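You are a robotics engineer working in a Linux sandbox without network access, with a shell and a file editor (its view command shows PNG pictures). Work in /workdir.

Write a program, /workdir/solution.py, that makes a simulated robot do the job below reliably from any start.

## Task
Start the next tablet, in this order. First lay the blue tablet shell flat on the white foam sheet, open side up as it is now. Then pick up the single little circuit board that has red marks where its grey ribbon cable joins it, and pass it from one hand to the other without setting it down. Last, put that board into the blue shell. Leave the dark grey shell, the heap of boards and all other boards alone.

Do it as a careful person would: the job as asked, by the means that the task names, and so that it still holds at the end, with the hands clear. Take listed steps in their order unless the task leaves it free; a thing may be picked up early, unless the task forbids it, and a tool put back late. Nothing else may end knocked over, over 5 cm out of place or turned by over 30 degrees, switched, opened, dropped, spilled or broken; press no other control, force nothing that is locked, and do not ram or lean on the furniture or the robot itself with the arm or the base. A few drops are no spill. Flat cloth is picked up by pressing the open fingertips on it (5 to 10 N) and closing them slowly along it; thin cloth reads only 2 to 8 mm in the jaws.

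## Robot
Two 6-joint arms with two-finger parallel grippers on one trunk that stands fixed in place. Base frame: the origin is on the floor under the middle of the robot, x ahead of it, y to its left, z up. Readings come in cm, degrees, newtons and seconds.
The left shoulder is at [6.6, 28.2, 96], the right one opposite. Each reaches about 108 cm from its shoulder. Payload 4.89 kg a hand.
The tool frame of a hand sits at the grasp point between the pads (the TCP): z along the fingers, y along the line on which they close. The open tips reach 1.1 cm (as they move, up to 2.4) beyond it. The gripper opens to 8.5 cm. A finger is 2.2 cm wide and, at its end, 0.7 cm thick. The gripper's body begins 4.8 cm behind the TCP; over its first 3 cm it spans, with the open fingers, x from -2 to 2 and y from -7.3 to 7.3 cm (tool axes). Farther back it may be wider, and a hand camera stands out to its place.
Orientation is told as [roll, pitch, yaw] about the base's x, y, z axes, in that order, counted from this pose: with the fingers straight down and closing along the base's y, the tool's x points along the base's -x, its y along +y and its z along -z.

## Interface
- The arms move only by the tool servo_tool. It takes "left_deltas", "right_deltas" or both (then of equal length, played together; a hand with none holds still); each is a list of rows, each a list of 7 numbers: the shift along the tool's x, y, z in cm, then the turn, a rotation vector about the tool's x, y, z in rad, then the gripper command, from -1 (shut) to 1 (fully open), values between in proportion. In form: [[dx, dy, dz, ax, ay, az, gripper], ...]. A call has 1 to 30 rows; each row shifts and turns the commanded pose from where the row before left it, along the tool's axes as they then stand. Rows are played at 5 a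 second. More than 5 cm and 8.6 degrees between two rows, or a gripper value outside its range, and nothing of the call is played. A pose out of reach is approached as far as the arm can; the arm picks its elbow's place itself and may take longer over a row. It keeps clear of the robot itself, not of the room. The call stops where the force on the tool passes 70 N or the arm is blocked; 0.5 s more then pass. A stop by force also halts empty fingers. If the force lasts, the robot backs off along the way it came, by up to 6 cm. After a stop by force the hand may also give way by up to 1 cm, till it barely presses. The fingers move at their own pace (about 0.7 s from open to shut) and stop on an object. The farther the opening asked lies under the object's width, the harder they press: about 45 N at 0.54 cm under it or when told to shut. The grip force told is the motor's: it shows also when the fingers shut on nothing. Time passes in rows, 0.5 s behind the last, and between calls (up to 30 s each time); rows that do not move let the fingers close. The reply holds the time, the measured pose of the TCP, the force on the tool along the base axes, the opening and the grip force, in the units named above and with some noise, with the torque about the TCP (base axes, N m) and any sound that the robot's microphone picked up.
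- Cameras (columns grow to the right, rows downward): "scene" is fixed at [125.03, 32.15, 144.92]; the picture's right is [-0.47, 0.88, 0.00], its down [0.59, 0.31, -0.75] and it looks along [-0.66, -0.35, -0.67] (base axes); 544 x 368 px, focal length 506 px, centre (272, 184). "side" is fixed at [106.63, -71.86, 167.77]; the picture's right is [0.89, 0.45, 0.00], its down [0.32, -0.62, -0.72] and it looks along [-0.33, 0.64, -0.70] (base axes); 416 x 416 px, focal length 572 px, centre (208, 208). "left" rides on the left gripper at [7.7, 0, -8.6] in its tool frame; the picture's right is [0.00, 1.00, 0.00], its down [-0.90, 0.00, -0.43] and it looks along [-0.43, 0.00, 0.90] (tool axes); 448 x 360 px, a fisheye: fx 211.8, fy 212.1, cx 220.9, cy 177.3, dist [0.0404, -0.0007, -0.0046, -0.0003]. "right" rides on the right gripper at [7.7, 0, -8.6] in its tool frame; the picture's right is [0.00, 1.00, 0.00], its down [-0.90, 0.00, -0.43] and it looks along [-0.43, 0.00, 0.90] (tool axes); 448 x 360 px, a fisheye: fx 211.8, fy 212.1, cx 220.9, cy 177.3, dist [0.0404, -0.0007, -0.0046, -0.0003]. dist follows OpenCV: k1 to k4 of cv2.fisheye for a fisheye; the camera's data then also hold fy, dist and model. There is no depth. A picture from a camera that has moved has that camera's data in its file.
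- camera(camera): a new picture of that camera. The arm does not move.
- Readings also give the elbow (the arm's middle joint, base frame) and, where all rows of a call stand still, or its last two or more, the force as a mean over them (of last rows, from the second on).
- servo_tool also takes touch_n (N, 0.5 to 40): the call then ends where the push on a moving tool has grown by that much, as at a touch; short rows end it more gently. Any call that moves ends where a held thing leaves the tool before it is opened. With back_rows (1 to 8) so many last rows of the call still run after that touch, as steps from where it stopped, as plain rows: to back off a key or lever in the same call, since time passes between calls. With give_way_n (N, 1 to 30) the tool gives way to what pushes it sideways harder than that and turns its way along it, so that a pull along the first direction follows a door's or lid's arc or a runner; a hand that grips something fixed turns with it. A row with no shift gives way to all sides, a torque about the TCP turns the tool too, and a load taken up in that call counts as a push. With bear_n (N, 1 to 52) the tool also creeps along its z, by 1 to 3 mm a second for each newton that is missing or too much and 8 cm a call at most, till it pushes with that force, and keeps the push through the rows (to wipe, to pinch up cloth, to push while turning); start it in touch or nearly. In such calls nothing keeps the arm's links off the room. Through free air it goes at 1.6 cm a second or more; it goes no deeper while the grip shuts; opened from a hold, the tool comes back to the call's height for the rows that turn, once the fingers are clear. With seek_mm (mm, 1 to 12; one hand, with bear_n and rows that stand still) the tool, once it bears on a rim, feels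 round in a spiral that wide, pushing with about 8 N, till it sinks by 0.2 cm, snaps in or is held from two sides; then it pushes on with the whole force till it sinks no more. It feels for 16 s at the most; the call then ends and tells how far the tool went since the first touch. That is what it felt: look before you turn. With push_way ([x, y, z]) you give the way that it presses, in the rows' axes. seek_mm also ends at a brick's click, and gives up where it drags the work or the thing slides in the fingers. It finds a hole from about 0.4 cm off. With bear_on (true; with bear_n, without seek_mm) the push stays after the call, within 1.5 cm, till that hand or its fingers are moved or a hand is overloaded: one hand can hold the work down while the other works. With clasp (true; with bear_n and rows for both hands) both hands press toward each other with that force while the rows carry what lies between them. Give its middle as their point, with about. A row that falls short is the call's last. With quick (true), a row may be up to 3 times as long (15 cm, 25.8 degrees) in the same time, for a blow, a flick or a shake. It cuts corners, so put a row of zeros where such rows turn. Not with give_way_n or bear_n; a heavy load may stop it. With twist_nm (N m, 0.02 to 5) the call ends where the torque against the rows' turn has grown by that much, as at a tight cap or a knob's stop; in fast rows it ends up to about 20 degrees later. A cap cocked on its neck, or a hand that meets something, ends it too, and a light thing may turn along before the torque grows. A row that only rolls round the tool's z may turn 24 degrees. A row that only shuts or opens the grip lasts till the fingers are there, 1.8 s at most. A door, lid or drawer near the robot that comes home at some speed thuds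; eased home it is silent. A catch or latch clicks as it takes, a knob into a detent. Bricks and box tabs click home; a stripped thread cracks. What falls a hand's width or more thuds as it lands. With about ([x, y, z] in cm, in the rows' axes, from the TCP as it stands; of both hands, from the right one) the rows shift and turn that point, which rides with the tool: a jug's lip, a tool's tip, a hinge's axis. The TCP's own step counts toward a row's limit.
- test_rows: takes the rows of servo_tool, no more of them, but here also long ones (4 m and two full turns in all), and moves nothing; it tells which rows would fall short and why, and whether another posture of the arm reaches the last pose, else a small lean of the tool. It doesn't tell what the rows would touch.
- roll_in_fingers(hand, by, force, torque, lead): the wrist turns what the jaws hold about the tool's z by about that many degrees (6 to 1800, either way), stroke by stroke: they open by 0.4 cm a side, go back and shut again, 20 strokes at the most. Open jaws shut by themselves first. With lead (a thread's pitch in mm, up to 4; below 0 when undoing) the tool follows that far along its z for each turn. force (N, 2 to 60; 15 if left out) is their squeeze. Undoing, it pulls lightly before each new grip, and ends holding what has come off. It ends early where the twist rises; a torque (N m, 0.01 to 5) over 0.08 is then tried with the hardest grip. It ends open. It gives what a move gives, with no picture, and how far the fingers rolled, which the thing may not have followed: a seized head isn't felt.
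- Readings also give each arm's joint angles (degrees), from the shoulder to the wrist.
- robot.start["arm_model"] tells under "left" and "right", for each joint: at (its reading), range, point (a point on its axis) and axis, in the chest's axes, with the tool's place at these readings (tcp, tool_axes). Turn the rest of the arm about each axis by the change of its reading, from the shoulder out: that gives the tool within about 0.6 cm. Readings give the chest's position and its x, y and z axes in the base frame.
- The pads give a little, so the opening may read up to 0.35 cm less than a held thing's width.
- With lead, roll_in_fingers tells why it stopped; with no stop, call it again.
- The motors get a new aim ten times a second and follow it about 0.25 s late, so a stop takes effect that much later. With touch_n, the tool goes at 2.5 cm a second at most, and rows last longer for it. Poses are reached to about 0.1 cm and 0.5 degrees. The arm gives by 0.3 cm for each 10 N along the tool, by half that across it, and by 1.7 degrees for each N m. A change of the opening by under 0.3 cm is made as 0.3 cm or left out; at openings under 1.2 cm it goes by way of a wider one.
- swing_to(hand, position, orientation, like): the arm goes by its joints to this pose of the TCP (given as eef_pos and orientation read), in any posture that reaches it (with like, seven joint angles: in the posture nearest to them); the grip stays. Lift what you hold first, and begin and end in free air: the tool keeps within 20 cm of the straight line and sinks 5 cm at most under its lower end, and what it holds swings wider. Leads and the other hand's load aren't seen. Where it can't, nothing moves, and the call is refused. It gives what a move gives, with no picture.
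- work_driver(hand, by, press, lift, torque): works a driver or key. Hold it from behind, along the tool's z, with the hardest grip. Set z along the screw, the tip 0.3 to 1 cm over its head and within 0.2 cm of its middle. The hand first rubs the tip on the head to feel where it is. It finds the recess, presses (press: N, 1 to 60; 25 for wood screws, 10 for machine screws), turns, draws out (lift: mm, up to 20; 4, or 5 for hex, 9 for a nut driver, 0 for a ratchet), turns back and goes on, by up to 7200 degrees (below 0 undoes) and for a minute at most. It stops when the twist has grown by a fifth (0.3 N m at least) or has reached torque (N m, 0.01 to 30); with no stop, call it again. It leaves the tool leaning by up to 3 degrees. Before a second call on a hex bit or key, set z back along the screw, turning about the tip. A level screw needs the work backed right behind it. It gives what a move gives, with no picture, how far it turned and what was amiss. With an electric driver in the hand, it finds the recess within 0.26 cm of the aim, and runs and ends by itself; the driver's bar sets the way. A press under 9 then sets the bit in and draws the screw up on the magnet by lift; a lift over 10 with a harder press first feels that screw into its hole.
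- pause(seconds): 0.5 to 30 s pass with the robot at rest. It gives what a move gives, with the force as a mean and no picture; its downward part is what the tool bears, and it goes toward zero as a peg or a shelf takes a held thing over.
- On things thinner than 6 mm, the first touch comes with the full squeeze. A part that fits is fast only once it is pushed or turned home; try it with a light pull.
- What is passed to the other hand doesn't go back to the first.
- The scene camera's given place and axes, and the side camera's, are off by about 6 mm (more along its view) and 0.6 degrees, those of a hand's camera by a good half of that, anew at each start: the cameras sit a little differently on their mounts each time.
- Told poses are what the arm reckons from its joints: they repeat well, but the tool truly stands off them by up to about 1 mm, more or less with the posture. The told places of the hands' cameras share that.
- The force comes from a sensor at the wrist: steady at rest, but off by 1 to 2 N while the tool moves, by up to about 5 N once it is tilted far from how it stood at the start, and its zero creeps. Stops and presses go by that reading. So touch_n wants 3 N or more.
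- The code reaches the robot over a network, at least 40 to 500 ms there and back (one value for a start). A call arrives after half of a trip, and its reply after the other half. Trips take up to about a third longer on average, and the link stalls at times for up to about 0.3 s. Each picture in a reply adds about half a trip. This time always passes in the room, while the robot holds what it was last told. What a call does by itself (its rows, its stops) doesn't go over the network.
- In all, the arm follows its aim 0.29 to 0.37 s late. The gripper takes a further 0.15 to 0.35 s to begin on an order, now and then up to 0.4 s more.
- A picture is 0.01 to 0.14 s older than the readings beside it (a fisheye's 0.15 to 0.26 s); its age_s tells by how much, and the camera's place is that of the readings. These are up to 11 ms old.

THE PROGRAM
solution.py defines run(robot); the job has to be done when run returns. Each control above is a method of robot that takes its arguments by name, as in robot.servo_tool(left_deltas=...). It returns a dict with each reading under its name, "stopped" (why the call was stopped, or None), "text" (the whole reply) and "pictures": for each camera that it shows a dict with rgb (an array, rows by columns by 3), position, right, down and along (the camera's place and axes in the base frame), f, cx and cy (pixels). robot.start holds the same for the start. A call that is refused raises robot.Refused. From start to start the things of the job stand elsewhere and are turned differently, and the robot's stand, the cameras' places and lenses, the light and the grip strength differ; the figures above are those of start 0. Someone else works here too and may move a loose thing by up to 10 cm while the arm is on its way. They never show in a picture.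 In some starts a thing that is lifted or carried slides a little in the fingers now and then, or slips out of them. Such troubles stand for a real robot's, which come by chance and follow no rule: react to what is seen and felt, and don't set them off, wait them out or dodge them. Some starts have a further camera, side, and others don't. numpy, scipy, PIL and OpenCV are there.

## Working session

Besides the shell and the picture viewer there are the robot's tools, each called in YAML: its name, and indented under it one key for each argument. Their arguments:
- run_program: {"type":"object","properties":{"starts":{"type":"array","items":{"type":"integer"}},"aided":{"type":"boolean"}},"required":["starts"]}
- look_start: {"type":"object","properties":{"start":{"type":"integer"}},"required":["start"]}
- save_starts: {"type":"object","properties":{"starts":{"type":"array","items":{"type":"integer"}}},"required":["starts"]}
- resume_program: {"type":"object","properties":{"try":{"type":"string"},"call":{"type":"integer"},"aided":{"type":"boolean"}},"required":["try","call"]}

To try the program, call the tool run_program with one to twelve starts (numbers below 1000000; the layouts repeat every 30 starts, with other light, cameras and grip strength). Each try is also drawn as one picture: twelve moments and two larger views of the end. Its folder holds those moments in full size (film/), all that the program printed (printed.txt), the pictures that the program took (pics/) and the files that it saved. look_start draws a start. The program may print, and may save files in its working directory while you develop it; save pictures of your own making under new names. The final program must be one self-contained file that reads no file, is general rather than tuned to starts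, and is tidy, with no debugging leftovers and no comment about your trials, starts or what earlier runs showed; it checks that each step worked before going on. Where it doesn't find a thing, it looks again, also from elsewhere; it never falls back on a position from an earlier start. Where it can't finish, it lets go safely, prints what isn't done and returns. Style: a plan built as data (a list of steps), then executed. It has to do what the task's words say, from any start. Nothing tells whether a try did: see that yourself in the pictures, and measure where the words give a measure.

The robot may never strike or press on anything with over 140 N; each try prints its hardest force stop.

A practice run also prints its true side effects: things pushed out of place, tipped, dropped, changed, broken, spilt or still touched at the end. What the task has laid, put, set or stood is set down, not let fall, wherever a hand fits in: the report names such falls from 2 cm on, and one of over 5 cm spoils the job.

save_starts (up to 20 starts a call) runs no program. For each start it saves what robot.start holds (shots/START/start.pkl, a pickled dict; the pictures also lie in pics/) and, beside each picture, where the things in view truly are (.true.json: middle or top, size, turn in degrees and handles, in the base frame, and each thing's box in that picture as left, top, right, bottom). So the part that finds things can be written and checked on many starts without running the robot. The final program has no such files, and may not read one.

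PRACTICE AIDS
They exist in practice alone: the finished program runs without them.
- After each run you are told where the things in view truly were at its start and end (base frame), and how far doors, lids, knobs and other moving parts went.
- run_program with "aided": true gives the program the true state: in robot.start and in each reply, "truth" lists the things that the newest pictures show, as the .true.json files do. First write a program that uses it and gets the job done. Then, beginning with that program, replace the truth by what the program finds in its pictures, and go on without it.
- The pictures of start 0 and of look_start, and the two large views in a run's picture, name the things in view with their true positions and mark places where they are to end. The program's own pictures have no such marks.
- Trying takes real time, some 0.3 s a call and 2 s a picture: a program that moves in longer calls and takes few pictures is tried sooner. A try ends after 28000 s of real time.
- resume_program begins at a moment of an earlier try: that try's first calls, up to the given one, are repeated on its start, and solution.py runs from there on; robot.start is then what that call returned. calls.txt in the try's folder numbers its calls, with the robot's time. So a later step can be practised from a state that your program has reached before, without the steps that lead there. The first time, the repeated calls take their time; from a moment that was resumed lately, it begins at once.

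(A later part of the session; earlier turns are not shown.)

```bash
cd /workdir && cat src/a_geometry.py src/b_vision.py
```

```text
"""Start the next tablet: shell onto the foam, board from hand to hand, board into the shell.

Lengths are in cm, angles in degrees, poses are 4x4 matrices in the base frame.
"""
from collections import namedtuple
from operator import attrgetter

import cv2
import numpy as np
from scipy import ndimage, sparse
from scipy.sparse.csgraph import dijkstra
from scipy.spatial.transform import Rotation

# ---------------------------------------------------------------- geometry

BENCH_Z = 76.0
DOWN = np.diag([-1.0, 1.0, -1.0, 1.0])


class Setback(Exception):
    """A step did not come out as it should."""


def pose(x=0.0, y=0.0, z=0.0, yaw=0.0, pitch=0.0, roll=0.0):
    """A pose, or an array of poses if the arguments are arrays."""
    values = np.stack(np.broadcast_arrays(x, y, z, roll, pitch, yaw), -1).astype(float)
    flat = values.reshape(-1, 6)
    result = np.tile(np.eye(4), (len(flat), 1, 1))
    result[:, :3, :3] = Rotation.from_euler("xyz", flat[:, 3:], degrees=True).as_matrix()
    result[:, :3, 3] = flat[:, :3]
    return result.reshape(values.shape[:-1] + (4, 4))


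def place_of(frame):
    return frame[..., :3, 3]


def yaw_of(frame):
    return np.degrees(np.arctan2(frame[..., 1, 0], frame[..., 0, 0]))


def tilt_of(frame):
    return np.degrees(np.arccos(np.clip(frame[..., 2, 2], -1, 1)))


def wrap(angle, period=360):
    return (angle + period / 2) % period - period / 2


def between(first, second):
    """The second pose as seen from the first."""
    return np.linalg.inv(first) @ second


def apply(frame, points):
    """Points (n x 3) given in a frame, or in each of many frames, in base coordinates."""
    return np.asarray(points, float) @ np.swapaxes(frame[..., :3, :3], -1, -2) + frame[..., None, :3, 3]


def difference(first, second):
    """Distance and angle from one pose to another."""
    step = between(first, second)
    return np.linalg.norm(place_of(step)), np.degrees(Rotation.from_matrix(step[:3, :3]).magnitude())


def blend(first, second, share):
    step = between(first, second)
    part = pose(*(share * place_of(step)))
    part[:3, :3] = Rotation.from_rotvec(share * Rotation.from_matrix(step[:3, :3]).as_rotvec()).as_matrix()
    return first @ part


def raised(frame, height):
    return pose(z=height) @ frame


def box_distance(points, low, high):
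    """Distance of points from a box along the axes; negative inside."""
    excess = np.maximum(np.asarray(low) - points, points - np.asarray(high))
    return np.linalg.norm(np.maximum(excess, 0), axis=-1) + np.minimum(excess.max(-1), 0)


# ---------------------------------------------------------------- the arms' reach and room

SIDE = {"left": 1, "right": -1}
ARM_BASE = np.array([6.0, 42.0, 96.0])
WRIST_TO_TCP, WRIST_LINK, WRIST_OFFSET = 24.2, 10.0, 13.4
MAX_SPAN, MAX_SPIN = 80.5, 172.0
HAND_CAMERA = np.array([7.7, 0.0, -8.6])
HAND_BALLS = np.array([[7.7, 0, -8.6, 2.2], [-4.8, 0, -9.0, 2.6], [0, 4.5, -6.0, 2.4], [0, -4.5, -6.0, 2.4],
                       [0, 0, -10.0, 4.2], [0, 0, -17.0, 4.5]])
JOINT_RADIUS = 5.5
Posture = namedtuple("Posture", "span heading spin joints")


def tip_reach(opening):
    """How far the fingertips stand beyond the TCP; they swing on an arc as they close."""
    link = 5.715
    return 2.4 - link + np.sqrt(link ** 2 - (opening / 2 - 0.6) ** 2)


def fingers_on(x, y, z, yaw, lean, opening):
    """The tool pose whose lowest fingertip corners flank a point.

    The fingers close across the direction yaw, the camera sits against it, and so does a positive lean.
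    """
    corner = pose(1.1 * np.sign(lean), 0, tip_reach(opening))
    return pose(x, y, z, yaw, -lean) @ DOWN @ np.linalg.inv(corner)


def both_ways(x, y, z, yaw, lean, opening):
    """The same place of the fingers with the camera on either side."""
    return [fingers_on(x, y, z, yaw + 180, -lean, opening), fingers_on(x, y, z, yaw, lean, opening)]


def posture(hand, tool):
    """The arm's stretch, heading, last joint and wrist joints' places for tool poses."""
    side = SIDE[hand]
    base = ARM_BASE * [1, side, 1]
    wrist = place_of(tool) - WRIST_TO_TCP * tool[..., :3, 2]
    x, y = wrist[..., 0] - base[0], wrist[..., 1] - base[1]
    heading = np.arctan2(y, x) + side * np.arcsin(np.minimum(WRIST_OFFSET / np.hypot(x, y), 1))
    across = np.stack([-np.sin(heading), np.cos(heading), np.zeros_like(heading)], -1)
    link = np.cross(tool[..., :3, 2], across)
    link /= np.linalg.norm(link, axis=-1, keepdims=True)
    inner = wrist - WRIST_LINK * link
    outer = inner + side * WRIST_OFFSET * across
    spin = np.arctan2(-(link * tool[..., :3, 1]).sum(-1), -(link * tool[..., :3, 0]).sum(-1))
    return Posture(np.linalg.norm(outer - base, axis=-1), np.degrees(heading), np.degrees(spin),
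                   np.stack([wrist, inner, outer], -2))


def leeway(hand, tool, obstacles=()):
    """The least of the arm's reserves in reach, wrist turn and room; negative if a pose is unfit."""
    arm = posture(hand, tool)
    centres = np.concatenate([apply(tool, HAND_BALLS[:, :3]), arm.joints], -2)
    radii = np.append(HAND_BALLS[:, 3], [JOINT_RADIUS] * 3)
    reserves = [MAX_SPAN - arm.span, (MAX_SPIN - np.abs(arm.spin)) / 5,
                (centres[..., 2] - radii).min(-1) - BENCH_Z - 2.5]
    reserves += [(box_distance(centres, low, high) - radii).min(-1) for low, high in obstacles]
    return np.min(reserves, axis=0)


def sweep(hand, start, end, count):
    """Poses on a straight way from start to end, turning the way that the wrist's range allows."""
    def split(tool):
        axis = np.cross([0, 0, -1], tool[:3, 2])
        lean = axis / np.sinc(np.arccos(np.clip(-tool[2, 2], -1, 1)) / np.pi)
        yaw = yaw_of(Rotation.from_rotvec(-lean).as_matrix() @ (tool @ DOWN)[:3, :3])
        arm = posture(hand, tool)
        unwound = arm.heading + arm.spin
        return np.concatenate([place_of(tool), [unwound + wrap(yaw - unwound)], lean])

    values = np.linspace(split(start), split(end), count + 1)[1:]
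    poses = pose(*values[:, :4].T) @ DOWN
    poses[:, :3, :3] = Rotation.from_rotvec(values[:, 4:]).as_matrix() @ poses[:, :3, :3]
    return poses


# ---------------------------------------------------------------- what the things look like

def blueness(rgb):
    return np.clip(np.log((rgb[..., 2] + 8) / (rgb[..., 1] + 8)), -0.2, 0.7)


def greenness(rgb):
    return np.log((rgb[..., 1] + 8) / (rgb[..., 0] + 8))


def yellowness(rgb):
    return np.clip(np.log((rgb[..., 1] + 8) / (rgb[..., 2] + 8)), 0, 0.6)


def whiteness(rgb):
    return np.log(rgb.min(-1) + 30)


def brightness(rgb):
    return np.log(rgb.mean(-1) + 30)


def redness(rgb):
    return np.log((rgb[..., 0] + 8) / (rgb[..., 1:].max(-1) + 8))


def grid(low, high, step):
    """Points of the plane z = 0, indexed [x, y]."""
    x, y = np.meshgrid(*(np.arange(a, b + step / 2, step) for a, b in zip(low, high)), indexing="ij")
    return np.stack([x, y, np.zeros_like(x)], -1)


def patch(points, x, y):
    return box_distance(points[..., :2], (x[0], y[0]), (x[1], y[1])) <= 0


def disc(points, centre, radius):
    return np.linalg.norm(points[..., :2] - centre, axis=-1) <= radius


FOAM_HALF, FOAM_SKEW = np.array([14.25, 9.35]), np.array([[1.0, 0.025], [0.112, 1.0]])
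SHELL_HALF = np.array([7.3, 11.8])
SPONGE_HALF = np.array([4.5, 3.0])
BOARD_HALF = np.array([1.3, 2.2])
BOARD_CORNERS = np.array([(x, y, 0) for x in (-1, 1) for y in (-1, 1)]) * [*BOARD_HALF, 0]
RIBBON_TIP = 14.5


def foam_distance(points):
    """Distance from the slightly skew outline of the foam, in its own frame; negative inside."""
    return box_distance(points[..., :2] @ FOAM_SKEW, -FOAM_HALF, FOAM_HALF)


def draw_foam(points):
    """A white sheet, long along x."""
    edge = foam_distance(points)
    return edge < 0, edge < 1.5


def draw_foam_border(points):
    """What still shows of the sheet when the shell lies on it."""
    edge = foam_distance(points)
    return edge < 0, np.abs(edge) < 1.0


def draw_shell(points, grey_value=0.35):
    """Blue, long along y, with a grey plate in the middle and a grey end toward -y."""
    edge = box_distance(points[..., :2], 0.8 - SHELL_HALF, SHELL_HALF - 0.8) - 0.8
    grey = (patch(points, (-6.1, 3.35), (-7.1, 6.55)) | patch(points, (-6.6, 2.1), (-11.4, -7.4))
            | patch(points, (2.1, 7.0), (-11.4, -8.7)) | patch(points, (2.1, 3.35), (-7.9, -7.4)))
    return np.where(grey, grey_value, edge < 0), edge < 1.5


def draw_shell_blue(points):
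    """The blue parts alone, for when anything may lie behind the shell."""
    return draw_shell(points, 0)


def draw_sponge(points):
    """The grass-green pad under the board, long along x."""
    edge = box_distance(points[..., :2], -SPONGE_HALF, SPONGE_HALF)
    return edge < 0, edge < 2.5


def draw_board(points):
    """A dark board with bright parts, long along y; its ribbon leaves toward +x."""
    parts = [((-1.22, 0.1), (-2.12, -1.48)), ((0.28, 1.15), (-2.12, -1.58)), ((-1.27, -0.62), (-0.4, 0.4)),
             ((-0.15, 0.55), (-0.75, 0.72)), ((-1.22, -0.24), (1.5, 2.12)), ((0.52, 1.15), (1.55, 2.12))]
    rings = [(-0.85, 1.15), (-0.85, -1.15), (0.08, 1.83)]
    ribbon = patch(points, (1.3, 4.0), (-0.4, 0.4))
    bright = np.any([patch(points, *part) for part in parts] + [disc(points, ring, 0.28) for ring in rings], 0)
    values = bright + 0.5 * patch(points, (0.85, 1.1), (-0.6, 0.6)) + 0.9 * ribbon
    weights = np.where(patch(points, (-1.3, 1.3), (-2.2, 2.2)), 1, 0.3 * patch(points, (-1.8, 4.0), (-2.7, 2.7)))
    return values, weights


def draw_board_face(points):
    """The board alone, for when anything may lie behind it."""
    return draw_board(points)[0], patch(points, (-1.3, 1.3), (-2.2, 2.2))


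def draw_marks(points):
    """The red line across the board where its ribbon joins it."""
    line = np.interp(points[..., 1], (-1.5, -0.9, 0.3, 1.6), (0.3, 0.8, 0.62, 1.0))
    return (np.abs(points[..., 0] - line) < 0.15) & (np.abs(points[..., 1]) < 1.5), patch(points, (-1.2, 1.2), (-2, 2))


class Pattern:
    """The look of a flat thing in one picture feature, on a grid in the thing's own frame.

    With any_ground, whatever shows less of the feature than the pattern's blank parts counts as blank.
    """

    def __init__(self, draw, feature, radius, step, contrast, any_ground=False):
        self.feature, self.step, self.contrast, self.any_ground = feature, step, contrast, any_ground
        self.points = grid((-radius, -radius), (radius, radius), step)
        fine = [draw(self.points + shift) for shift in grid((-step / 3,) * 2, (step / 3,) * 2, step / 3).reshape(-1, 3)]
        self.values, self.weights = np.mean(np.array(fine, np.float32), 0)


FOAM = Pattern(draw_foam, whiteness, 20.0, 0.25, 0.25)
FOAM_BORDER = Pattern(draw_foam_border, whiteness, 20.0, 0.25, 0.25)
SHELL = Pattern(draw_shell, blueness, 15.5, 0.25, 0.06)
SHELL_BLUE = Pattern(draw_shell_blue, blueness, 15.5, 0.25, 0.06, any_ground=True)
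SPONGE = Pattern(draw_sponge, yellowness, 8.5, 0.25, 0.08)
BOARD = Pattern(draw_board, brightness, 5.0, 0.1, 0.1)
BOARD_FACE = Pattern(draw_board_face, brightness, 2.5, 0.1, 0.1)
MARKS = Pattern(draw_marks, redness, 2.5, 0.1, 0.03)
FOAM_Z, SHELL_Z, SPONGE_Z = BENCH_Z + 0.05, BENCH_Z + 0.35, BENCH_Z + 3.2
BOARD_THICKNESS = 0.3
BOARD_ON_SPONGE_Z = SPONGE_Z + BOARD_THICKNESS


# ---------------------------------------------------------------- finding them in pictures

class View:
    """A picture. One from a hand's camera also knows the fingers and the mount's error in tool axes."""

    def __init__(self, picture, tool=None, opening=None, mount=None):
        self.lens, self.tool, self.opening, self.mount = picture, tool, opening, mount
        self.rgb = np.asarray(picture["rgb"], np.float32)
        self.axes = np.column_stack([picture[name] for name in ("right", "down", "along")])
        self.features = {}

    def origin(self):
        return np.asarray(self.lens["position"]) + (0 if self.tool is None else self.tool[:3, :3] @ self.mount)

    def pixels(self, points):
        x, y, z = ((points - self.origin()) @ self.axes).T
        lens = self.lens
        if lens.get("model") == "fisheye":
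            radius = np.hypot(x, y) + 1e-9
            angle = np.arctan2(radius, z)
            scale = angle * np.polyval([*lens["dist"][::-1], 1], angle ** 2) / radius
        else:
            scale = 1 / np.maximum(z, 1e-3)
        return np.array([lens["cy"] + lens.get("fy", lens["f"]) * y * scale, lens["cx"] + lens["f"] * x * scale])

    def sample(self, feature, points):
        if feature not in self.features:
            self.features[feature] = feature(self.rgb)
        return ndimage.map_coordinates(self.features[feature], self.pixels(points), order=1, mode="nearest")

    def sees(self, points):
        """Which points lie in the picture and not behind the camera's own gripper."""
        rows, columns = self.pixels(points)
        height, width = self.rgb.shape[:2]
        seen = (rows > 1) & (rows < height - 2) & (columns > 1) & (columns < width - 2)
        if self.tool is None:
            return seen
        seen &= np.hypot(rows - self.lens["cy"], columns - self.lens["cx"]) < 0.51 * width
        eye = HAND_CAMERA + self.mount
        rays = apply(np.linalg.inv(self.tool), points) - eye
        rays[:, 1] = np.abs(rays[:, 1] + eye[1])
        eye[1] = 0
        inner, tip = self.opening / 2, tip_reach(self.opening)
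        for low, high in [((-1.4, inner - 0.1, -6), (1.4, inner + 1.3, tip + 0.3)),
                          ((-2.0, inner - 0.1, -9), (2.0, inner + 3.6, tip - 4.0)),
                          ((-2.2, min(inner, 2.0) - 0.1, -12), (2.2, 8, tip - 6.8)),
                          ((-3.5, -1, -12), (3.5, 4.5, -6.2))]:
            shares = np.sort([(low - eye) / (rays + 1e-9), (high - eye) / (rays + 1e-9)], 0)
            seen &= shares[0].max(-1) > np.minimum(shares[1].min(-1), 1)
        return seen


def top_views(views, feature, points):
    """A feature of each view laid out on a grid of points; NaN where the view does not show them."""
    flat = points.reshape(-1, 3)
    layers = [np.where(view.sees(flat), view.sample(feature, flat), np.nan) for view in views]
    return np.ma.masked_invalid(np.reshape(layers, (len(views),) + points.shape[:2]))


def search(pattern, views, low, high, z, count=1, coarse=2):
    """The poses in a level rectangle where the views, taken together, look most like the pattern."""
    step = coarse * pattern.step
    border = len(pattern.values) // 2 * pattern.step
    points = grid(np.subtract(low, border), np.add(high, border), step) + [0, 0, z]
    merged = np.ma.median(top_views(views, pattern.feature, points), 0)
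    if not merged.count():
        return []
    image = ndimage.gaussian_filter(merged.filled(np.ma.median(merged)), 0.6).astype(np.float32)
    yaws = np.arange(0, 360, 6)
    smooth = ndimage.gaussian_filter(pattern.values, 0.7 * coarse)
    scores = []
    for yaw in yaws:
        values, weights = (ndimage.rotate(layer, yaw, reshape=False, order=1)[::coarse, ::coarse]
                           for layer in (smooth, pattern.weights))
        weights = weights / weights.sum()
        values = values - (weights * values).sum()
        mean, square, product = (cv2.matchTemplate(a, b, cv2.TM_CCORR) for a, b in
                                 ((image, weights), (image ** 2, weights), (image, weights * values)))
        spread = np.maximum(square - mean ** 2, 0) + pattern.contrast ** 2
        scores.append(product / np.sqrt(spread * (weights * values ** 2).sum()))
    best, turn = np.max(scores, 0), np.argmax(scores, 0)
    peaks = np.argwhere(best == ndimage.maximum_filter(best, int(border / step)))
    peaks = sorted(map(tuple, peaks), key=lambda peak: -best[peak])[:count]
    return [pose(*(np.asarray(low) + step * np.array(peak)), z, yaws[turn[peak]]) for peak in peaks]


Sighting = namedtuple("Sighting", "pose score seen")
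score_of = attrgetter("score")
LYING = (3.0, 3.0, 0, 15.0, 0, 0)


def mismatch(pattern, view, frame, weights, blur):
    """The difference of picture and pattern, both blurred, freed of shading and brought to unit contrast."""
    used = weights > 0
    picture = np.zeros_like(weights)
    picture[used] = view.sample(pattern.feature, apply(frame, pattern.points[used]))
    blank = picture[used & (pattern.values == 0)]
    if pattern.any_ground and blank.size:
        picture = np.maximum(picture, np.percentile(blank, 70))
    cover = cv2.GaussianBlur(weights, (0, 0), blur)[used]
    share = weights[used] / weights.sum()
    ramps = pattern.points[used] + [0, 0, 1]
    layers = []
    for layer, floor in ((picture, pattern.contrast / 3), (pattern.values, 0.02)):
        layer = cv2.GaussianBlur(layer * weights, (0, 0), blur)[used] / cover
        layer = layer - ramps @ np.linalg.solve(ramps.T * share @ ramps, ramps.T @ (share * layer))
        layers.append(layer / np.sqrt(share @ layer ** 2 + floor ** 2))
    return layers[0] - layers[1], share @ (layers[0] * layers[1])


def fit(pattern, views, guess, freedom=LYING, mount=None, blurs=(3.0, 1.5), pivot=np.eye(4)):
    """Move the pattern from a guess till it matches the views best.

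    freedom tells how far each of x, y, z, yaw, pitch and roll may be expected to change, at a pivot
    in the thing's own frame. A camera mount that is given is adjusted along, in place.
    """
    spreads = np.append(freedom, [0 if mount is None else 0.5] * 3)
    free = np.flatnonzero(spreads)
    steps = np.array([0.02] * 3 + [0.3] * 3 + [0.02] * 3)
    state = np.append(np.zeros(6), np.zeros(3) if mount is None else mount)

    def moved(values):
        return guess @ pivot @ pose(*values[:6]) @ np.linalg.inv(pivot)

    def compare(values, shown, blur):
        if mount is not None:
            mount[:] = values[6:]
        results = [mismatch(pattern, view, moved(values), weights, blur) for view, weights in shown]
        return np.concatenate([result[0] for result in results]), [result[1] for result in results]

    for blur in blurs:
        points = apply(moved(state), pattern.points.reshape(-1, 3))
        shown = [(view, pattern.weights * view.sees(points).reshape(pattern.weights.shape)) for view in views]
        shown = [(view, weights) for view, weights in shown if weights.sum() > 0.2 * pattern.weights.sum()]
        if not shown:
            return Sighting(guess, 0.0, 0.0)
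        weight = np.concatenate([weights[weights > 0] for _, weights in shown]) / blur ** 2
        for _ in range(8):
            error = compare(state, shown, blur)[0]
            slopes = np.array([(compare(state + steps * np.eye(9)[i], shown, blur)[0] - error) / steps[i] for i in free])
            trusted = slopes * weight / (1 + (error / 0.7) ** 2)
            prior = 1 / spreads[free] ** 2
            change = np.linalg.solve(trusted @ slopes.T + np.diag(prior), trusted @ error + prior * state[free])
            state[free] -= change
            if np.all(np.abs(change) < steps[free] / 2):
                break
    scores = compare(state, shown, blurs[-1])[1]
    seen = [weights.sum() / pattern.weights.sum() for _, weights in shown]
    return Sighting(moved(state), np.average(scores, weights=seen), max(seen))



def best_fit(pattern, views, guesses, freedom, count=4):
    """Fit the pattern from those of many guesses that correlate best with the views."""
    used = pattern.weights > 0
    used[1::2] = used[:, 1::2] = False
    values = ndimage.gaussian_filter(pattern.values, 2)[used]
    points = apply(guesses, pattern.points[used])
    scores = 0
    for view in views:
        pictures = view.sample(pattern.feature, points.reshape(-1, 3)).reshape(len(guesses), -1)
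        scores += pictures @ (values - values.mean()) / np.hypot(pictures.std(1), pattern.contrast)
    return max((fit(pattern, views, guess, freedom) for guess in guesses[np.argsort(-scores)[:count]]), key=score_of)


ATTITUDES = pose(0, 0, 0, *np.meshgrid(np.arange(0, 360, 10), (-25, 0, 25), (-45, -25, 0, 25, 45)))
AROUND_MARKS = (ATTITUDES.reshape(-1, 1, 4, 4) @ pose(-0.65, (-0.4, 0, 0.4, 0.8))).reshape(-1, 4, 4)


def marked_board(views, spot, heights, freedom=(1.0, 1.0, 0, 10.0, 10.0, 10.0)):
    """The board around the reddest place near a spot, however it leans; None if there is none."""
    guesses = []
    for z in heights:
        points = grid(spot[:2] - 7, spot[:2] + 7, 0.1) + [0, 0, z]
        red = np.maximum(top_views(views, redness, points).filled(0), 0).mean(0)
        middle = points.reshape(-1, 3)[np.argmax(ndimage.gaussian_filter(red ** 3, 12))]
        guesses.append(pose(*middle) @ AROUND_MARKS)
    board = best_fit(BOARD_FACE, views, np.concatenate(guesses), freedom)
    marks = fit(MARKS, views, board.pose, (0.1, 0.1, 0, 0, 0, 0), blurs=(1.5,))
    return board if min(board.score, marks.score) > 0.6 else None
```

```bash
cd /workdir && cat src/c_planner.py src/d_arms.py
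```

```text
# ---------------------------------------------------------------- the shell's way to the foam

WORK_AREA = (50.0, -35.0), (120.0, 45.0)
BENCH_DEPTH = 37.0
SHELL_FLOOR = 0.1
SHELL_OUTLINE = np.array([(x, y, 0) for x in np.linspace(-1, 1, 11) * SHELL_HALF[0]
                          for y in np.linspace(-1, 1, 17) * SHELL_HALF[1]
                          if abs(x) == SHELL_HALF[0] or abs(y) == SHELL_HALF[1]])
# Where the wall can be pinched: on a clip of a long wall, or between the bosses of a short one.
# Each spot has a pose along the wall, a cost, and the leans that keep the fingers off the bosses.
Spot = namedtuple("Spot", "pose cost leans")
ONE_WAY, BOTH_WAYS = (0, -12, -24), (0, -12, 12, -24, 24)
WALL_SPOTS = [Spot(pose(7.2, -1.85, 0, 90), 2, ONE_WAY), Spot(pose(7.2, -5.2, 0, 90), 0, BOTH_WAYS),
              Spot(pose(-7.2, 1.5, 0, 90), 0, BOTH_WAYS), Spot(pose(-7.2, 4.85, 0, 90), 2, ONE_WAY),
              Spot(pose(-0.2, -11.7), 12, BOTH_WAYS), Spot(pose(4.6, -11.7), 16, BOTH_WAYS),
              Spot(pose(0.4, 11.7), 30, BOTH_WAYS)]
Pinch = namedtuple("Pinch", "hand spot tool cost")
Leg = namedtuple("Leg", "pinch path")
PINCHES = [Pinch(hand, index, spot.pose @ tool, 20 + spot.cost + lean ** 2 / 40)
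           for hand in SIDE for index, spot in enumerate(WALL_SPOTS) for lean in spot.leans
           for tool in both_ways(-0.4 * np.sign(lean), 0, BENCH_Z + SHELL_FLOOR - SHELL_Z, 0, lean, 2.0)]


def shell_poses(states):
    return pose(states[..., 0], states[..., 1], SHELL_Z, states[..., 2])


class Bench:
    """Where the bench is free, as the pictures show it."""

    STEP = 0.5

    def __init__(self, views, foam, shell, board):
        self.foam, self.board = foam, board
        points = grid(*WORK_AREA, self.STEP) + [0, 0, BENCH_Z]
        in_foam, in_shell, in_board = (apply(np.linalg.inv(frame), points) for frame in (foam, shell, board))
        on_foam = foam_distance(in_foam)
        on_shell = box_distance(in_shell[..., :2], -SHELL_HALF, SHELL_HALF)
        # Glare moves with the viewpoint, so it is enough that one view shows the bench's green.
        green = top_views(views, greenness, points).max(0)
        blue = np.ma.median(top_views(views, blueness, points), 0)
        white = np.ma.median(green[(on_foam < -1) & (on_shell > 1)])
        bare = ((green > white + 0.2) & (blue < np.ma.median(blue) + 0.25)).filled(False)
        self.edge = points[np.argmax(bare.mean(1) > 0.35), 0, 0]
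        free = (bare | (on_foam < 1.5) | (on_shell < 1.5) | (points[..., 0] < self.edge + 2)
                | (self.ribbon_distance(points) < 2))
        clutter = ndimage.binary_opening(~free, iterations=2)
        if board[2, 3] > BENCH_Z + 2:
            clutter |= box_distance(in_board[..., :2], -SPONGE_HALF, SPONGE_HALF) < 0
        clutter[:, [0, -1]] = clutter[-1] = True
        self.clutter = self.STEP * (ndimage.distance_transform_edt(~clutter) - ndimage.distance_transform_edt(clutter))

    def clutter_distance(self, points):
        cells = np.moveaxis((points[..., :2] - WORK_AREA[0]) / self.STEP, -1, 0)
        return ndimage.map_coordinates(self.clutter, cells, order=1, mode="nearest")

    def ribbon_distance(self, points):
        return box_distance(apply(np.linalg.inv(self.board), points)[..., :2], (0, -0.5), (RIBBON_TIP, 0.5))

    def foam_distance(self, points):
        return foam_distance(apply(np.linalg.inv(self.foam), points))

    def gaps(self, shells):
        """How far the shell, in each of these poses, is from clutter, from the ribbon and from the foam."""
        outline = apply(shells, SHELL_OUTLINE)
        return [measure(outline).min(-1) for measure in (self.clutter_distance, self.ribbon_distance, self.foam_distance)]

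    def effort(self, shells):
        """The cost of moving the shell through these poses."""
        clutter, ribbon, foam = self.gaps(shells)
        under_ribbon = np.clip(3 - ribbon, 0, 1)
        return (1 + 2 * np.maximum(3 - clutter, 0) ** 2 + 2 * np.maximum(self.edge + 7 - shells[..., 0, 3], 0) ** 2
                + under_ribbon * (2 + 15 * np.clip(2.5 - foam, 0, 4)))

    def can_hold(self, pinch, shells, obstacles):
        spot = place_of(shells @ WALL_SPOTS[pinch.spot].pose)
        return ((leeway(pinch.hand, shells @ pinch.tool, obstacles) > 0.8)
                & (self.clutter_distance(spot) > 2) & (self.ribbon_distance(spot) > 3))

    def pinch_cost(self, pinch, shells):
        """Fingers have to land on the bench; on the foam they would drag it along."""
        spot = place_of(shells @ WALL_SPOTS[pinch.spot].pose)
        depth = spot[..., 0] - self.edge
        return np.where(depth > 3.5, pinch.cost + 100 * (depth > BENCH_DEPTH - 2) + 300 * (self.foam_distance(spot) < 0.7), np.inf)


def plan_leg(bench, shell, obstacles, mishaps):
    """The first carry of the cheapest series of carries that gets the shell onto the foam.

    The search runs over a lattice of shell poses, with one layer for each pinch and one for the shell at rest.
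    """
    pitch = np.array([2.0, 2.0, 15.0])
    now = np.array([*place_of(shell)[:2], yaw_of(shell)])
    low = np.array([min(bench.edge + 4, now[0]), min(bench.foam[1, 3] - 4, now[1])])
    high = np.array([max(bench.foam[0, 3], now[0]) + 5, max(bench.foam[1, 3] + 32, now[1] + 5)])
    start = np.append(np.ceil((now[:2] - low) / pitch[:2]), 0).astype(int)
    shape = (*((high - low) // pitch[:2] + 2).astype(int), 24)
    states = now + pitch * (np.moveaxis(np.indices(shape), 0, -1) - start)
    start, goals = tuple(start), []
    for turn in (90, -90):
        goal = np.array([*place_of(bench.foam)[:2], yaw_of(bench.foam) + turn])
        cell = tuple(np.round((goal - now) / pitch + start).astype(int) % shape)
        cell = cell if cell != start else (cell[0] + 1, *cell[1:])
        states[cell] = goal
        goals.append(cell)

    shells = shell_poses(states)
    effort = bench.effort(shells)
    clutter, ribbon, foam = bench.gaps(shells)
    passable = effort < 60 + effort[start]
    restful = (clutter > 3) & (ribbon > 4) & (foam > 2.5) & (states[..., 0] > bench.edge + 11)
    restful &= states[..., 0] < bench.edge + BENCH_DEPTH - 6
    restful[start] = True
    cells = np.arange(effort.size).reshape(shape)
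    links = []
    for layer, pinch in enumerate(PINCHES, 1):
        held = np.zeros(shape, bool)
        held[passable] = bench.can_hold(pinch, shells[passable], obstacles)
        nodes = cells + layer * cells.size
        for axis in range(3):
            both = held & np.roll(held, -1, axis)
            if axis < 2:
                np.moveaxis(both, axis, 0)[-1] = False
            links.append((nodes[both], np.roll(nodes, -1, axis)[both], (effort + np.roll(effort, -1, axis))[both] / 2))
        cost = np.full(shape, np.inf)
        cost[held & restful] = bench.pinch_cost(pinch, shells[held & restful]) + 25 * mishaps.count(pinch.spot)
        for goal in goals:
            cost[goal] = pinch.cost if held[goal] else np.inf
        links.append((nodes[cost < np.inf], cells[cost < np.inf], cost[cost < np.inf]))

    first, second, costs = map(np.concatenate, zip(*links))
    graph = sparse.csr_matrix((costs, (first, second)), shape=((len(PINCHES) + 1) * cells.size,) * 2)
    total, onward, _ = dijkstra(graph, directed=False, indices=[cells[goal] for goal in goals],
                                return_predecessors=True, min_only=True)
    if not np.isfinite(total[cells[start]]):
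        raise Setback("no way for the shell to the foam")
    nodes = [onward[cells[start]]]
    while onward[nodes[-1]] >= cells.size:
        nodes.append(onward[nodes[-1]])
    pinch = PINCHES[nodes[0] // cells.size - 1]
    path = states.reshape(-1, 3)[np.array(nodes) % cells.size]
    path[:, 2] = np.degrees(np.unwrap(np.radians(path[:, 2])))
    return Leg(pinch, straighten(bench, pinch, path, obstacles))


def straighten(bench, pinch, path, obstacles):
    """Pull a path taut wherever that does not make it worse."""
    for turn in range(80 if len(path) > 3 else 0):
        inner = np.arange(1 + turn % 2, len(path) - 1, 2)
        taut = (path[inner - 1] + path[inner + 1]) / 2
        better = bench.effort(shell_poses(taut)) <= np.maximum(bench.effort(shell_poses(path[inner])), 1.2)
        better &= bench.can_hold(pinch, shell_poses(taut), obstacles)
        path[inner[better]] = taut[better]
    return path


def equipment(foam):
    """Boxes around the station's tall fixtures, the tray stack and the control desk, measured from the foam."""
    origin = [*place_of(foam)[:2], BENCH_Z]
    return [np.add(box, origin) for box in (((-46, -75, 0), (-2, -33.7, 21)), ((-14, 42, 0), (30, 90, 14)))]


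# ---------------------------------------------------------------- moving and looking

WIDE_OPEN, SHUT = 8.5, 0.0
TRAVEL_Z = BENCH_Z + 11
PARKED = {"left": pose(50, 38, 106) @ DOWN, "right": pose(50, -26, 106) @ DOWN}
OTHER = {"left": "right", "right": "left"}
TOUCH_N = 4


class Arms:
    """The robot's two arms and its cameras."""

    def __init__(self, robot):
        self.robot, self.readings = robot, robot.start
        self.asked = {hand: WIDE_OPEN for hand in SIDE}
        self.mounts = {hand: np.zeros(3) for hand in SIDE}
        self.fixed_cameras = [name for name in robot.start["pictures"] if name not in SIDE]
        self.obstacles = []

    def tool(self, hand):
        roll, pitch, yaw = self.readings[hand + "_orientation"]
        return pose(*self.readings[hand + "_eef_pos"], yaw, pitch, roll) @ DOWN

    def opening(self, hand):
        return self.readings[hand + "_opening"]

    def holds(self, hand):
        """Whether something keeps the fingers from closing as far as they were told."""
        return self.opening(hand) > self.asked[hand] + 0.13

    def fits(self, hand, tools):
        return np.min(leeway(hand, np.asarray(tools), self.obstacles)) >= 0

    def look(self, camera):
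        picture = self.robot.camera(camera=camera)["pictures"][camera]
        if camera not in SIDE:
            return View(picture)
        return View(picture, self.tool(camera), self.opening(camera), self.mounts[camera])

    def play(self, hand, rows, **options):
        """Play rows. True if they ended at a touch that was asked for; any other stop is a setback."""
        for first in range(0, len(rows), 30):
            self.readings = self.robot.servo_tool(**{hand + "_deltas": rows[first:first + 30]}, **options)
            stopped = self.readings["stopped"]
            if stopped and "touch_n" in options and "as was asked" in stopped:
                return True
            if stopped and "left the tool" in stopped:
                self.asked[hand] = self.opening(hand) + 1
            if stopped:
                raise Setback(f"the {hand} arm stopped: {stopped}")
        return False

    def row(self, hand, step=np.eye(4)):
        turn = Rotation.from_matrix(step[:3, :3]).as_rotvec()
        return [float(value) for value in (*place_of(step), *turn, 2 * self.asked[hand] / WIDE_OPEN - 1)]

    def follow(self, hand, poses, pace=2.0, **options):
        """Move through the poses by at most pace cm a row, and come to rest."""
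        way = [self.tool(hand)]
        for target in poses:
            start = way[-1]
            distance, angle = difference(start, target)
            count = int(np.ceil(max(distance / pace, angle / min(2 + 3 * pace, 8)) - 0.02))
            way += [blend(start, target, (index + 1) / count) for index in range(count)]
        rows = [self.row(hand, between(*pair)) for pair in zip(way, way[1:])]
        return self.play(hand, rows + [self.row(hand)], **options)

    def creep(self, hand, target, pace=0.5):
        """Move slowly where nothing should be met."""
        if self.follow(hand, [target], pace, touch_n=2 * TOUCH_N):
            raise Setback(f"the {hand} hand met something")

    def feel_down(self, hand, depth):
        """Sink till the tool touches. True if it did so within the depth."""
        return self.follow(hand, [raised(self.tool(hand), -depth)], 0.15, touch_n=TOUCH_N)

    def rise(self, hand, height, pace=1.0):
        self.follow(hand, [raised(self.tool(hand), height)], pace)

    def grip(self, hand, opening, steps=1):
        rows = []
        for value in np.linspace(self.asked[hand], opening, steps + 1)[1:]:
            self.asked[hand] = value
            rows.append(self.row(hand))
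        self.play(hand, rows + rows[-1:] * 3)
        return self.opening(hand)

    def travel(self, hand, target, opening=None):
        """Take an empty hand to a pose in free air, over whatever lies on the bench."""
        start = self.tool(hand)
        distance, angle = difference(start, target)
        if distance < 0.5 and angle < 2 and opening in (None, self.asked[hand]):
            return
        ways = []
        for level in (TRAVEL_Z, TRAVEL_Z + 9, TRAVEL_Z + 18):
            first, last = (raised(tool, max(level - tool[2, 3], 0)) for tool in (start, target))
            ends = np.array([first, last])
            count = int(max(difference(*ends)[0] / 3.5, np.ptp(posture(hand, ends).spin) / 7, angle / 7)) + 1
            ways.append([first, *sweep(hand, first, last, count), target])
        way = max(ways, key=lambda poses: min(np.min(leeway(hand, np.array(poses), self.obstacles)), -0.5))
        if way[0][2, 3] > start[2, 3] + 1:
            self.follow(hand, way[:1])
        self.asked[hand] = self.asked[hand] if opening is None else opening
        self.follow(hand, way[1:], 4.0)
        distance, angle = difference(self.tool(hand), target)
        if distance > 1.5 or angle > 5:
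            raise Setback(f"the {hand} arm did not get where it was sent")

    def park(self, hand):
        self.travel(hand, PARKED[hand], WIDE_OPEN)

    def viewpoint(self, hand, point, distance, spin, slant=0):
        """A tool pose from which the hand's camera sees a point, or None.

        spin turns the hand from the arm's direction; slant is the angle from straight ahead toward the fingers.
        """
        heading = np.degrees(np.arctan2(point[1] - SIDE[hand] * ARM_BASE[1], point[0] - ARM_BASE[0]))
        target = pose(*HAND_CAMERA) @ pose(pitch=-slant) @ pose(z=distance) @ pose(pitch=slant)
        for lean in range(0, 45, 5):
            tool = pose(*point, heading, -lean) @ pose(yaw=spin) @ DOWN @ np.linalg.inv(target)
            if self.fits(hand, tool):
                return tool
        return None

    def look_at(self, hand, point, distance, spin, slant=0):
        tool = self.viewpoint(hand, point, distance, spin, slant)
        if tool is None:
            raise Setback(f"the {hand} hand cannot look there")
        self.travel(hand, tool, WIDE_OPEN)
        return self.look(hand)
```

```bash
cd /workdir && sed -n 1,270p src/e_job.py
```

```text
# ---------------------------------------------------------------- the job

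GIVER, TAKER = "right", "left"
LOOKOUTS = [(78, 16, 112, 90), (70, 8, 110, 0), (84, 10, 106, -70), (72, 22, 114, 40)]
AROUND = [(17, 80, 0), (17, 0, 32), (17, -80, 0)]
GOOD_MATCH = 0.62
HEAP_GAP = 15.0
PINCH_OPENING, BOARD_OPENING = 2.0, 4.0
LOW_CARRY, HIGH_CARRY = 0.5, 3.5
FOAM_THICKNESS, RIM_HEIGHT = 0.28, 0.7
BOARD_HEIGHTS = np.linspace(BENCH_Z + 0.4, BOARD_ON_SPONGE_Z, 4)
CARRY_Z, RIBBON_UP = BOARD_ON_SPONGE_Z + 1.7, -22
SHELL_IN_HAND = (0.5, 0.1, 0.3, 1.0, 6.0, 8.0)
BOARD_IN_HAND = (0.2, 0.5, 0.4, 2.0, 2.0, 8.0)
SLIDES = [(y, z, roll) for roll in (0, -15, 15, -30) for y in (0, 0.7, -0.7) for z in (0, -0.6)]
BOARD_LOOSE = (1.0, 1.0, 1.0, 10.0, 6.0, 10.0)

# Tool poses in the board's frame. For the pass, the hands take its long edges at opposite ends.
GRIP_ON_SPONGE = fingers_on(0, -1.95, -0.75, 90, 0, 2.6)
GRIP_FROM_HAND = fingers_on(0, 0.95, -1.0, 90, -68, 2.6)
# Grips of a fallen board, each with a cost. On a hard surface only the corners of leaning fingers get
# low enough to bite, best on the short edges; upright fingers serve where an end of the board is raised.
LEANS = (25, 35, 15, 45)
GRIPS_ON_GROUND = [(tool, cost) for side in (-1, 1)
                   for y, yaw, width, leans, cost in ((0, 90 + 90 * side, 4.4, LEANS, 0), (1.9 * side, -90 * side, 2.6, LEANS, 0.15),
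                                                      (1.75 * side, 90, 2.6, (0,), 0.25))
                   for lean in leans for tool in both_ways(0, y, 0, yaw, lean, width)]


def width_in(grip):
    """The board's width between fingers that hold it with this grip."""
    return 2 * BOARD_HALF[np.argmax(np.abs(grip[:2, 1]))]


def bite(grip):
    """How deep the board's edge lies within the pad, for the finger that has less of it."""
    axis = np.argmax(np.abs(grip[:2, 1]))
    outline = grid((-1, -1), (1, 1), 0.05) * [*BOARD_HALF, 0] - [0, 0, BOARD_THICKNESS / 2]
    edges = apply(np.linalg.inv(grip), outline.take([0, -1], axis).swapaxes(0, axis))
    depth = np.minimum(tip_reach(width_in(grip)) - edges[..., 2], 1.1 - np.abs(edges[..., 0]))
    return depth.max(1).min() - 2 * (1 - abs(grip[axis, 1]))


def level(frame, z):
    return pose(*place_of(frame)[:2], z, yaw_of(frame))


def aloft(board):
    """The board lifted for a carry, with its ribbon raised so that it snags nothing."""
    return level(board, CARRY_Z) @ pose(pitch=RIBBON_UP)


def within(shell, points, margin):
    return np.all(box_distance(apply(np.linalg.inv(shell), points)[..., :2], -SHELL_HALF, SHELL_HALF) < -margin)


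class Job:
    """What is known about the things, and the steps that act on them. A pose of None means: not known."""

    def __init__(self, robot):
        self.arms = Arms(robot)
        self.foam = self.shell = self.board = self.lost_at = None
        self.holder = self.in_hand = self.picked_from = None
        self.failed_grips = []
        self.passed = self.finished = False
        self.views, self.surveys, self.calibrated, self.mishaps = [], 0, set(), []

    # -- looking

    def overview(self):
        """Pictures of the whole bench as it is now, each time from another place."""
        if not self.views:
            x, y, z, yaw = LOOKOUTS[self.surveys % len(LOOKOUTS)]
            self.surveys += 1
            for hand in SIDE:
                if self.holder is None:
                    self.use(hand)
                    self.arms.travel(hand, pose(x, SIDE[hand] * y + 6, z, -SIDE[hand] * yaw) @ DOWN, WIDE_OPEN)
                    self.views.append(self.arms.look(hand))
                    self.arms.park(hand)
            self.views += [self.arms.look(name) for name in self.arms.fixed_cameras]
        return self.views

    def use(self, hand):
        """Make room for a hand."""
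        if self.holder != OTHER[hand]:
            self.arms.park(OTHER[hand])

    def find(self, pattern, z, name, area=WORK_AREA):
        views = self.overview()
        sightings = [fit(pattern, views, guess) for guess in search(pattern, views, *area, z, count=2)]
        best = max(sightings, key=score_of, default=None)
        if best is None or best.score < 0.5:
            raise Setback(f"the {name} is not to be seen")
        return best.pose

    def find_foam(self):
        self.put_board_back()
        foam = self.find(FOAM, FOAM_Z, "foam sheet")
        self.foam = pose(*place_of(foam), wrap(yaw_of(foam), 180))
        self.arms.obstacles = self.arms.obstacles or equipment(self.foam)

    def board_spots(self):
        """Where to look for the board: where it left the hand, then what the overview shows clear of the heap."""
        if self.lost_at is not None:
            spot, self.lost_at = self.lost_at, None
            yield np.array([*spot[:2], SPONGE_Z])
        area = (WORK_AREA[0][0], self.foam[1, 3] - HEAP_GAP), WORK_AREA[1]
        sightings = [fit(BOARD, [view], guess) for view in self.overview() for z in BOARD_HEIGHTS[[0, -1]]
                     for guess in search(BOARD, [view], *area, z)]
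        tried = []
        for sighting in sorted(sightings, key=score_of, reverse=True):
            spot = place_of(sighting.pose)
            if len(tried) < 3 and all(np.linalg.norm(spot[:2] - other[:2]) > 4 for other in tried):
                tried.append(spot)
                yield spot

    def find_board(self):
        for spot in self.board_spots():
            hand = self.hand_for(spot)
            views = [self.arms.look_at(hand, spot, 19, 0, 10)]
            close = marked_board(views, spot, BOARD_HEIGHTS)
            if close:
                break
        else:
            raise Setback("the board with the red marks is not to be seen")
        spot = place_of(close.pose)
        if len(self.calibrated) < 2:
            lying = max((fit(BOARD, views, guess) for z in BOARD_HEIGHTS[[0, -1]]
                         for guess in search(BOARD, views, spot[:2] - 3, spot[:2] + 3, z, coarse=1)), key=score_of)
            board = self.calibrate(hand, lying.pose, views)
            self.calibrate(OTHER[hand], board, [])
            self.board = board
            return
        sighting = marked_board(views + self.look_around(hand, spot), spot, BOARD_HEIGHTS, BOARD_LOOSE)
        if not sighting:
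            raise Setback("the pictures of the board do not agree")
        self.board = sighting.pose

    def look_around(self, hand, point):
        self.use(hand)
        views = [self.arms.look_at(hand, point, *way) for way in AROUND if self.arms.viewpoint(hand, point, *way) is not None]
        if len(views) < 2:
            raise Setback(f"the {hand} hand cannot look at the board from two sides")
        return views

    def calibrate(self, hand, guess, views):
        """Seen from several sides, the lying board shows both its own pose and how the camera sits on the hand."""
        views = views + self.look_around(hand, place_of(guess))
        mount = self.arms.mounts[hand]
        sighting = fit(BOARD, views, guess, LYING, mount, (5.0, 3.0, 1.5))
        if sighting.score < GOOD_MATCH or np.linalg.norm(mount) > 1.5:
            mount[:] = 0
            raise Setback("the pictures of the board do not agree")
        self.calibrated.add(hand)
        self.views += views
        return sighting.pose

    def hand_for(self, point):
        hand = "left" if point[1] > 12 else "right"
        self.use(hand)
        return hand

    def find_closely(self, rough, exact, z, distance, name, area=WORK_AREA):
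        guess = self.find(rough, z, name, area)
        view = self.arms.look_at(self.hand_for(place_of(guess)), place_of(guess), distance, 0, 5)
        self.views.append(view)
        return self.refit(exact, view, guess, name)

    def find_shell(self):
        self.put_board_back()
        shell = self.find_closely(SHELL, SHELL_BLUE, SHELL_Z, 28, "blue shell")
        self.views.append(self.look_at_foam())
        self.shell = shell

    @staticmethod
    def refit(pattern, view, guess, name, **options):
        sighting = fit(pattern, [view], guess, blurs=(5.0, 3.0, 1.5), **options)
        if sighting.score < GOOD_MATCH:
            raise Setback(f"the {name} is not where it was expected")
        return sighting.pose

    def look_at_foam(self):
        self.use("right")
        view = self.arms.look_at("right", place_of(self.foam), 27, 65, 5)
        foam, self.foam = self.foam, None
        self.foam = self.refit(FOAM_BORDER, view, foam, "foam sheet")
        return view

    # -- the shell

    def shell_on_foam(self):
        return foam_distance(apply(between(self.foam, self.shell), SHELL_OUTLINE)).max() < 1.0

    def move_shell(self):
        """Carry the shell to the foam, or to where another pinch can take over."""
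        self.put_board_back()
        bench = Bench(self.overview(), self.foam, self.shell, self.board)
        leg = plan_leg(bench, self.shell, self.arms.obstacles, self.mishaps)
        hand = leg.pinch.hand
        shell, self.shell, self.views = self.shell, None, []
        self.use(hand)
        try:
            self.carry_shell(bench, leg, self.pinch_shell(leg.pinch, shell))
        finally:
            self.let_go(hand, PINCH_OPENING)
        shell = shell_poses(leg.path[-1])
        if bench.gaps(shell)[2] < 0:
            self.shell = self.refit(SHELL_BLUE, self.look_at_foam(), raised(shell, FOAM_THICKNESS), "blue shell")

    def pinch_shell(self, pinch, shell):
        """Shut the fingers on the shell's wall; returns the tool's pose in the shell's frame."""
        arms, hand, planned = self.arms, pinch.hand, shell
        arms.travel(hand, raised(shell @ pinch.tool, 7), PINCH_OPENING)
        for height in (2.0, 0.6):
            shell = self.refit(SHELL_BLUE, arms.look(hand), shell, "blue shell")
            distance, angle = difference(planned, shell)
            if distance > 1.5 or angle > 6:
                raise Setback("the blue shell has moved")
            arms.creep(hand, raised(shell @ pinch.tool, height))
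        touched = arms.feel_down(hand, 1.1)
        if not touched or arms.tool(hand)[2, 3] > (shell @ pinch.tool)[2, 3] + 0.45:
            self.mishaps.append(pinch.spot)
            raise Setback("the fingers did not come down beside the shell's wall")
        if arms.grip(hand, SHUT) > 0.9 or not arms.holds(hand):
            self.mishaps.append(pinch.spot)
            raise Setback("the fingers missed the shell's wall")
        return between(shell, arms.tool(hand))

    def carry_shell(self, bench, leg, grip):
        """Slide the shell out from under the ribbon if need be, lift it, and carry it along the path."""
        arms, hand = self.arms, leg.pinch.hand
        path = shell_poses(leg.path)
        path[0] = arms.tool(hand) @ np.linalg.inv(grip)
        _, ribbon, foam = bench.gaps(path)
        free = np.flatnonzero(ribbon < 1.5).max(initial=-1) + 1
        if free:
            free = min(free, len(path) - 1)
            arms.follow(hand, raised(path[:free + 1], LOW_CARRY) @ grip, 1.0)
        near = max(free, np.argmax(np.append(foam[:-1] < 3, True)) - 1)
        for first, last in ((free, near), (near, len(path) - 1)):
            arms.follow(hand, raised(path[first:last + 1], HIGH_CARRY) @ grip, 1.3)
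            grip = self.shell_grip(leg.pinch, grip)
        floor = raised(path[-1], FOAM_THICKNESS if foam[-1] < 0 else 0)
        arms.follow(hand, [raised(floor, HIGH_CARRY) @ grip, raised(floor, 1.2) @ grip], 0.6)

    def shell_grip(self, pinch, grip):
        """See how the shell hangs in the fingers now."""
        if not self.arms.holds(pinch.hand):
            raise Setback("the shell has slipped out of the fingers")
        tool = self.arms.tool(pinch.hand)
        shell = self.refit(SHELL_BLUE, self.arms.look(pinch.hand), tool @ np.linalg.inv(grip), "blue shell",
                           freedom=SHELL_IN_HAND, pivot=WALL_SPOTS[pinch.spot].pose)
        if apply(shell, SHELL_OUTLINE)[:, 2].min() < SHELL_Z + 0.7:
            raise Setback("the shell sags in the fingers")
        return between(shell, tool)

    def let_go(self, hand, opening):
        """Set down whatever the hand holds, and lift the fingers clear."""
        arms = self.arms
        if arms.holds(hand):
            arms.feel_down(hand, arms.tool(hand)[2, 3] - BENCH_Z - 1)
            arms.rise(hand, 0.1)
            arms.grip(hand, opening)
        arms.rise(hand, 3)

    # -- the board

    def board_on_sponge(self):
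        return self.board[2, 3] > SPONGE_Z - 0.5 and tilt_of(self.board) < 15
```

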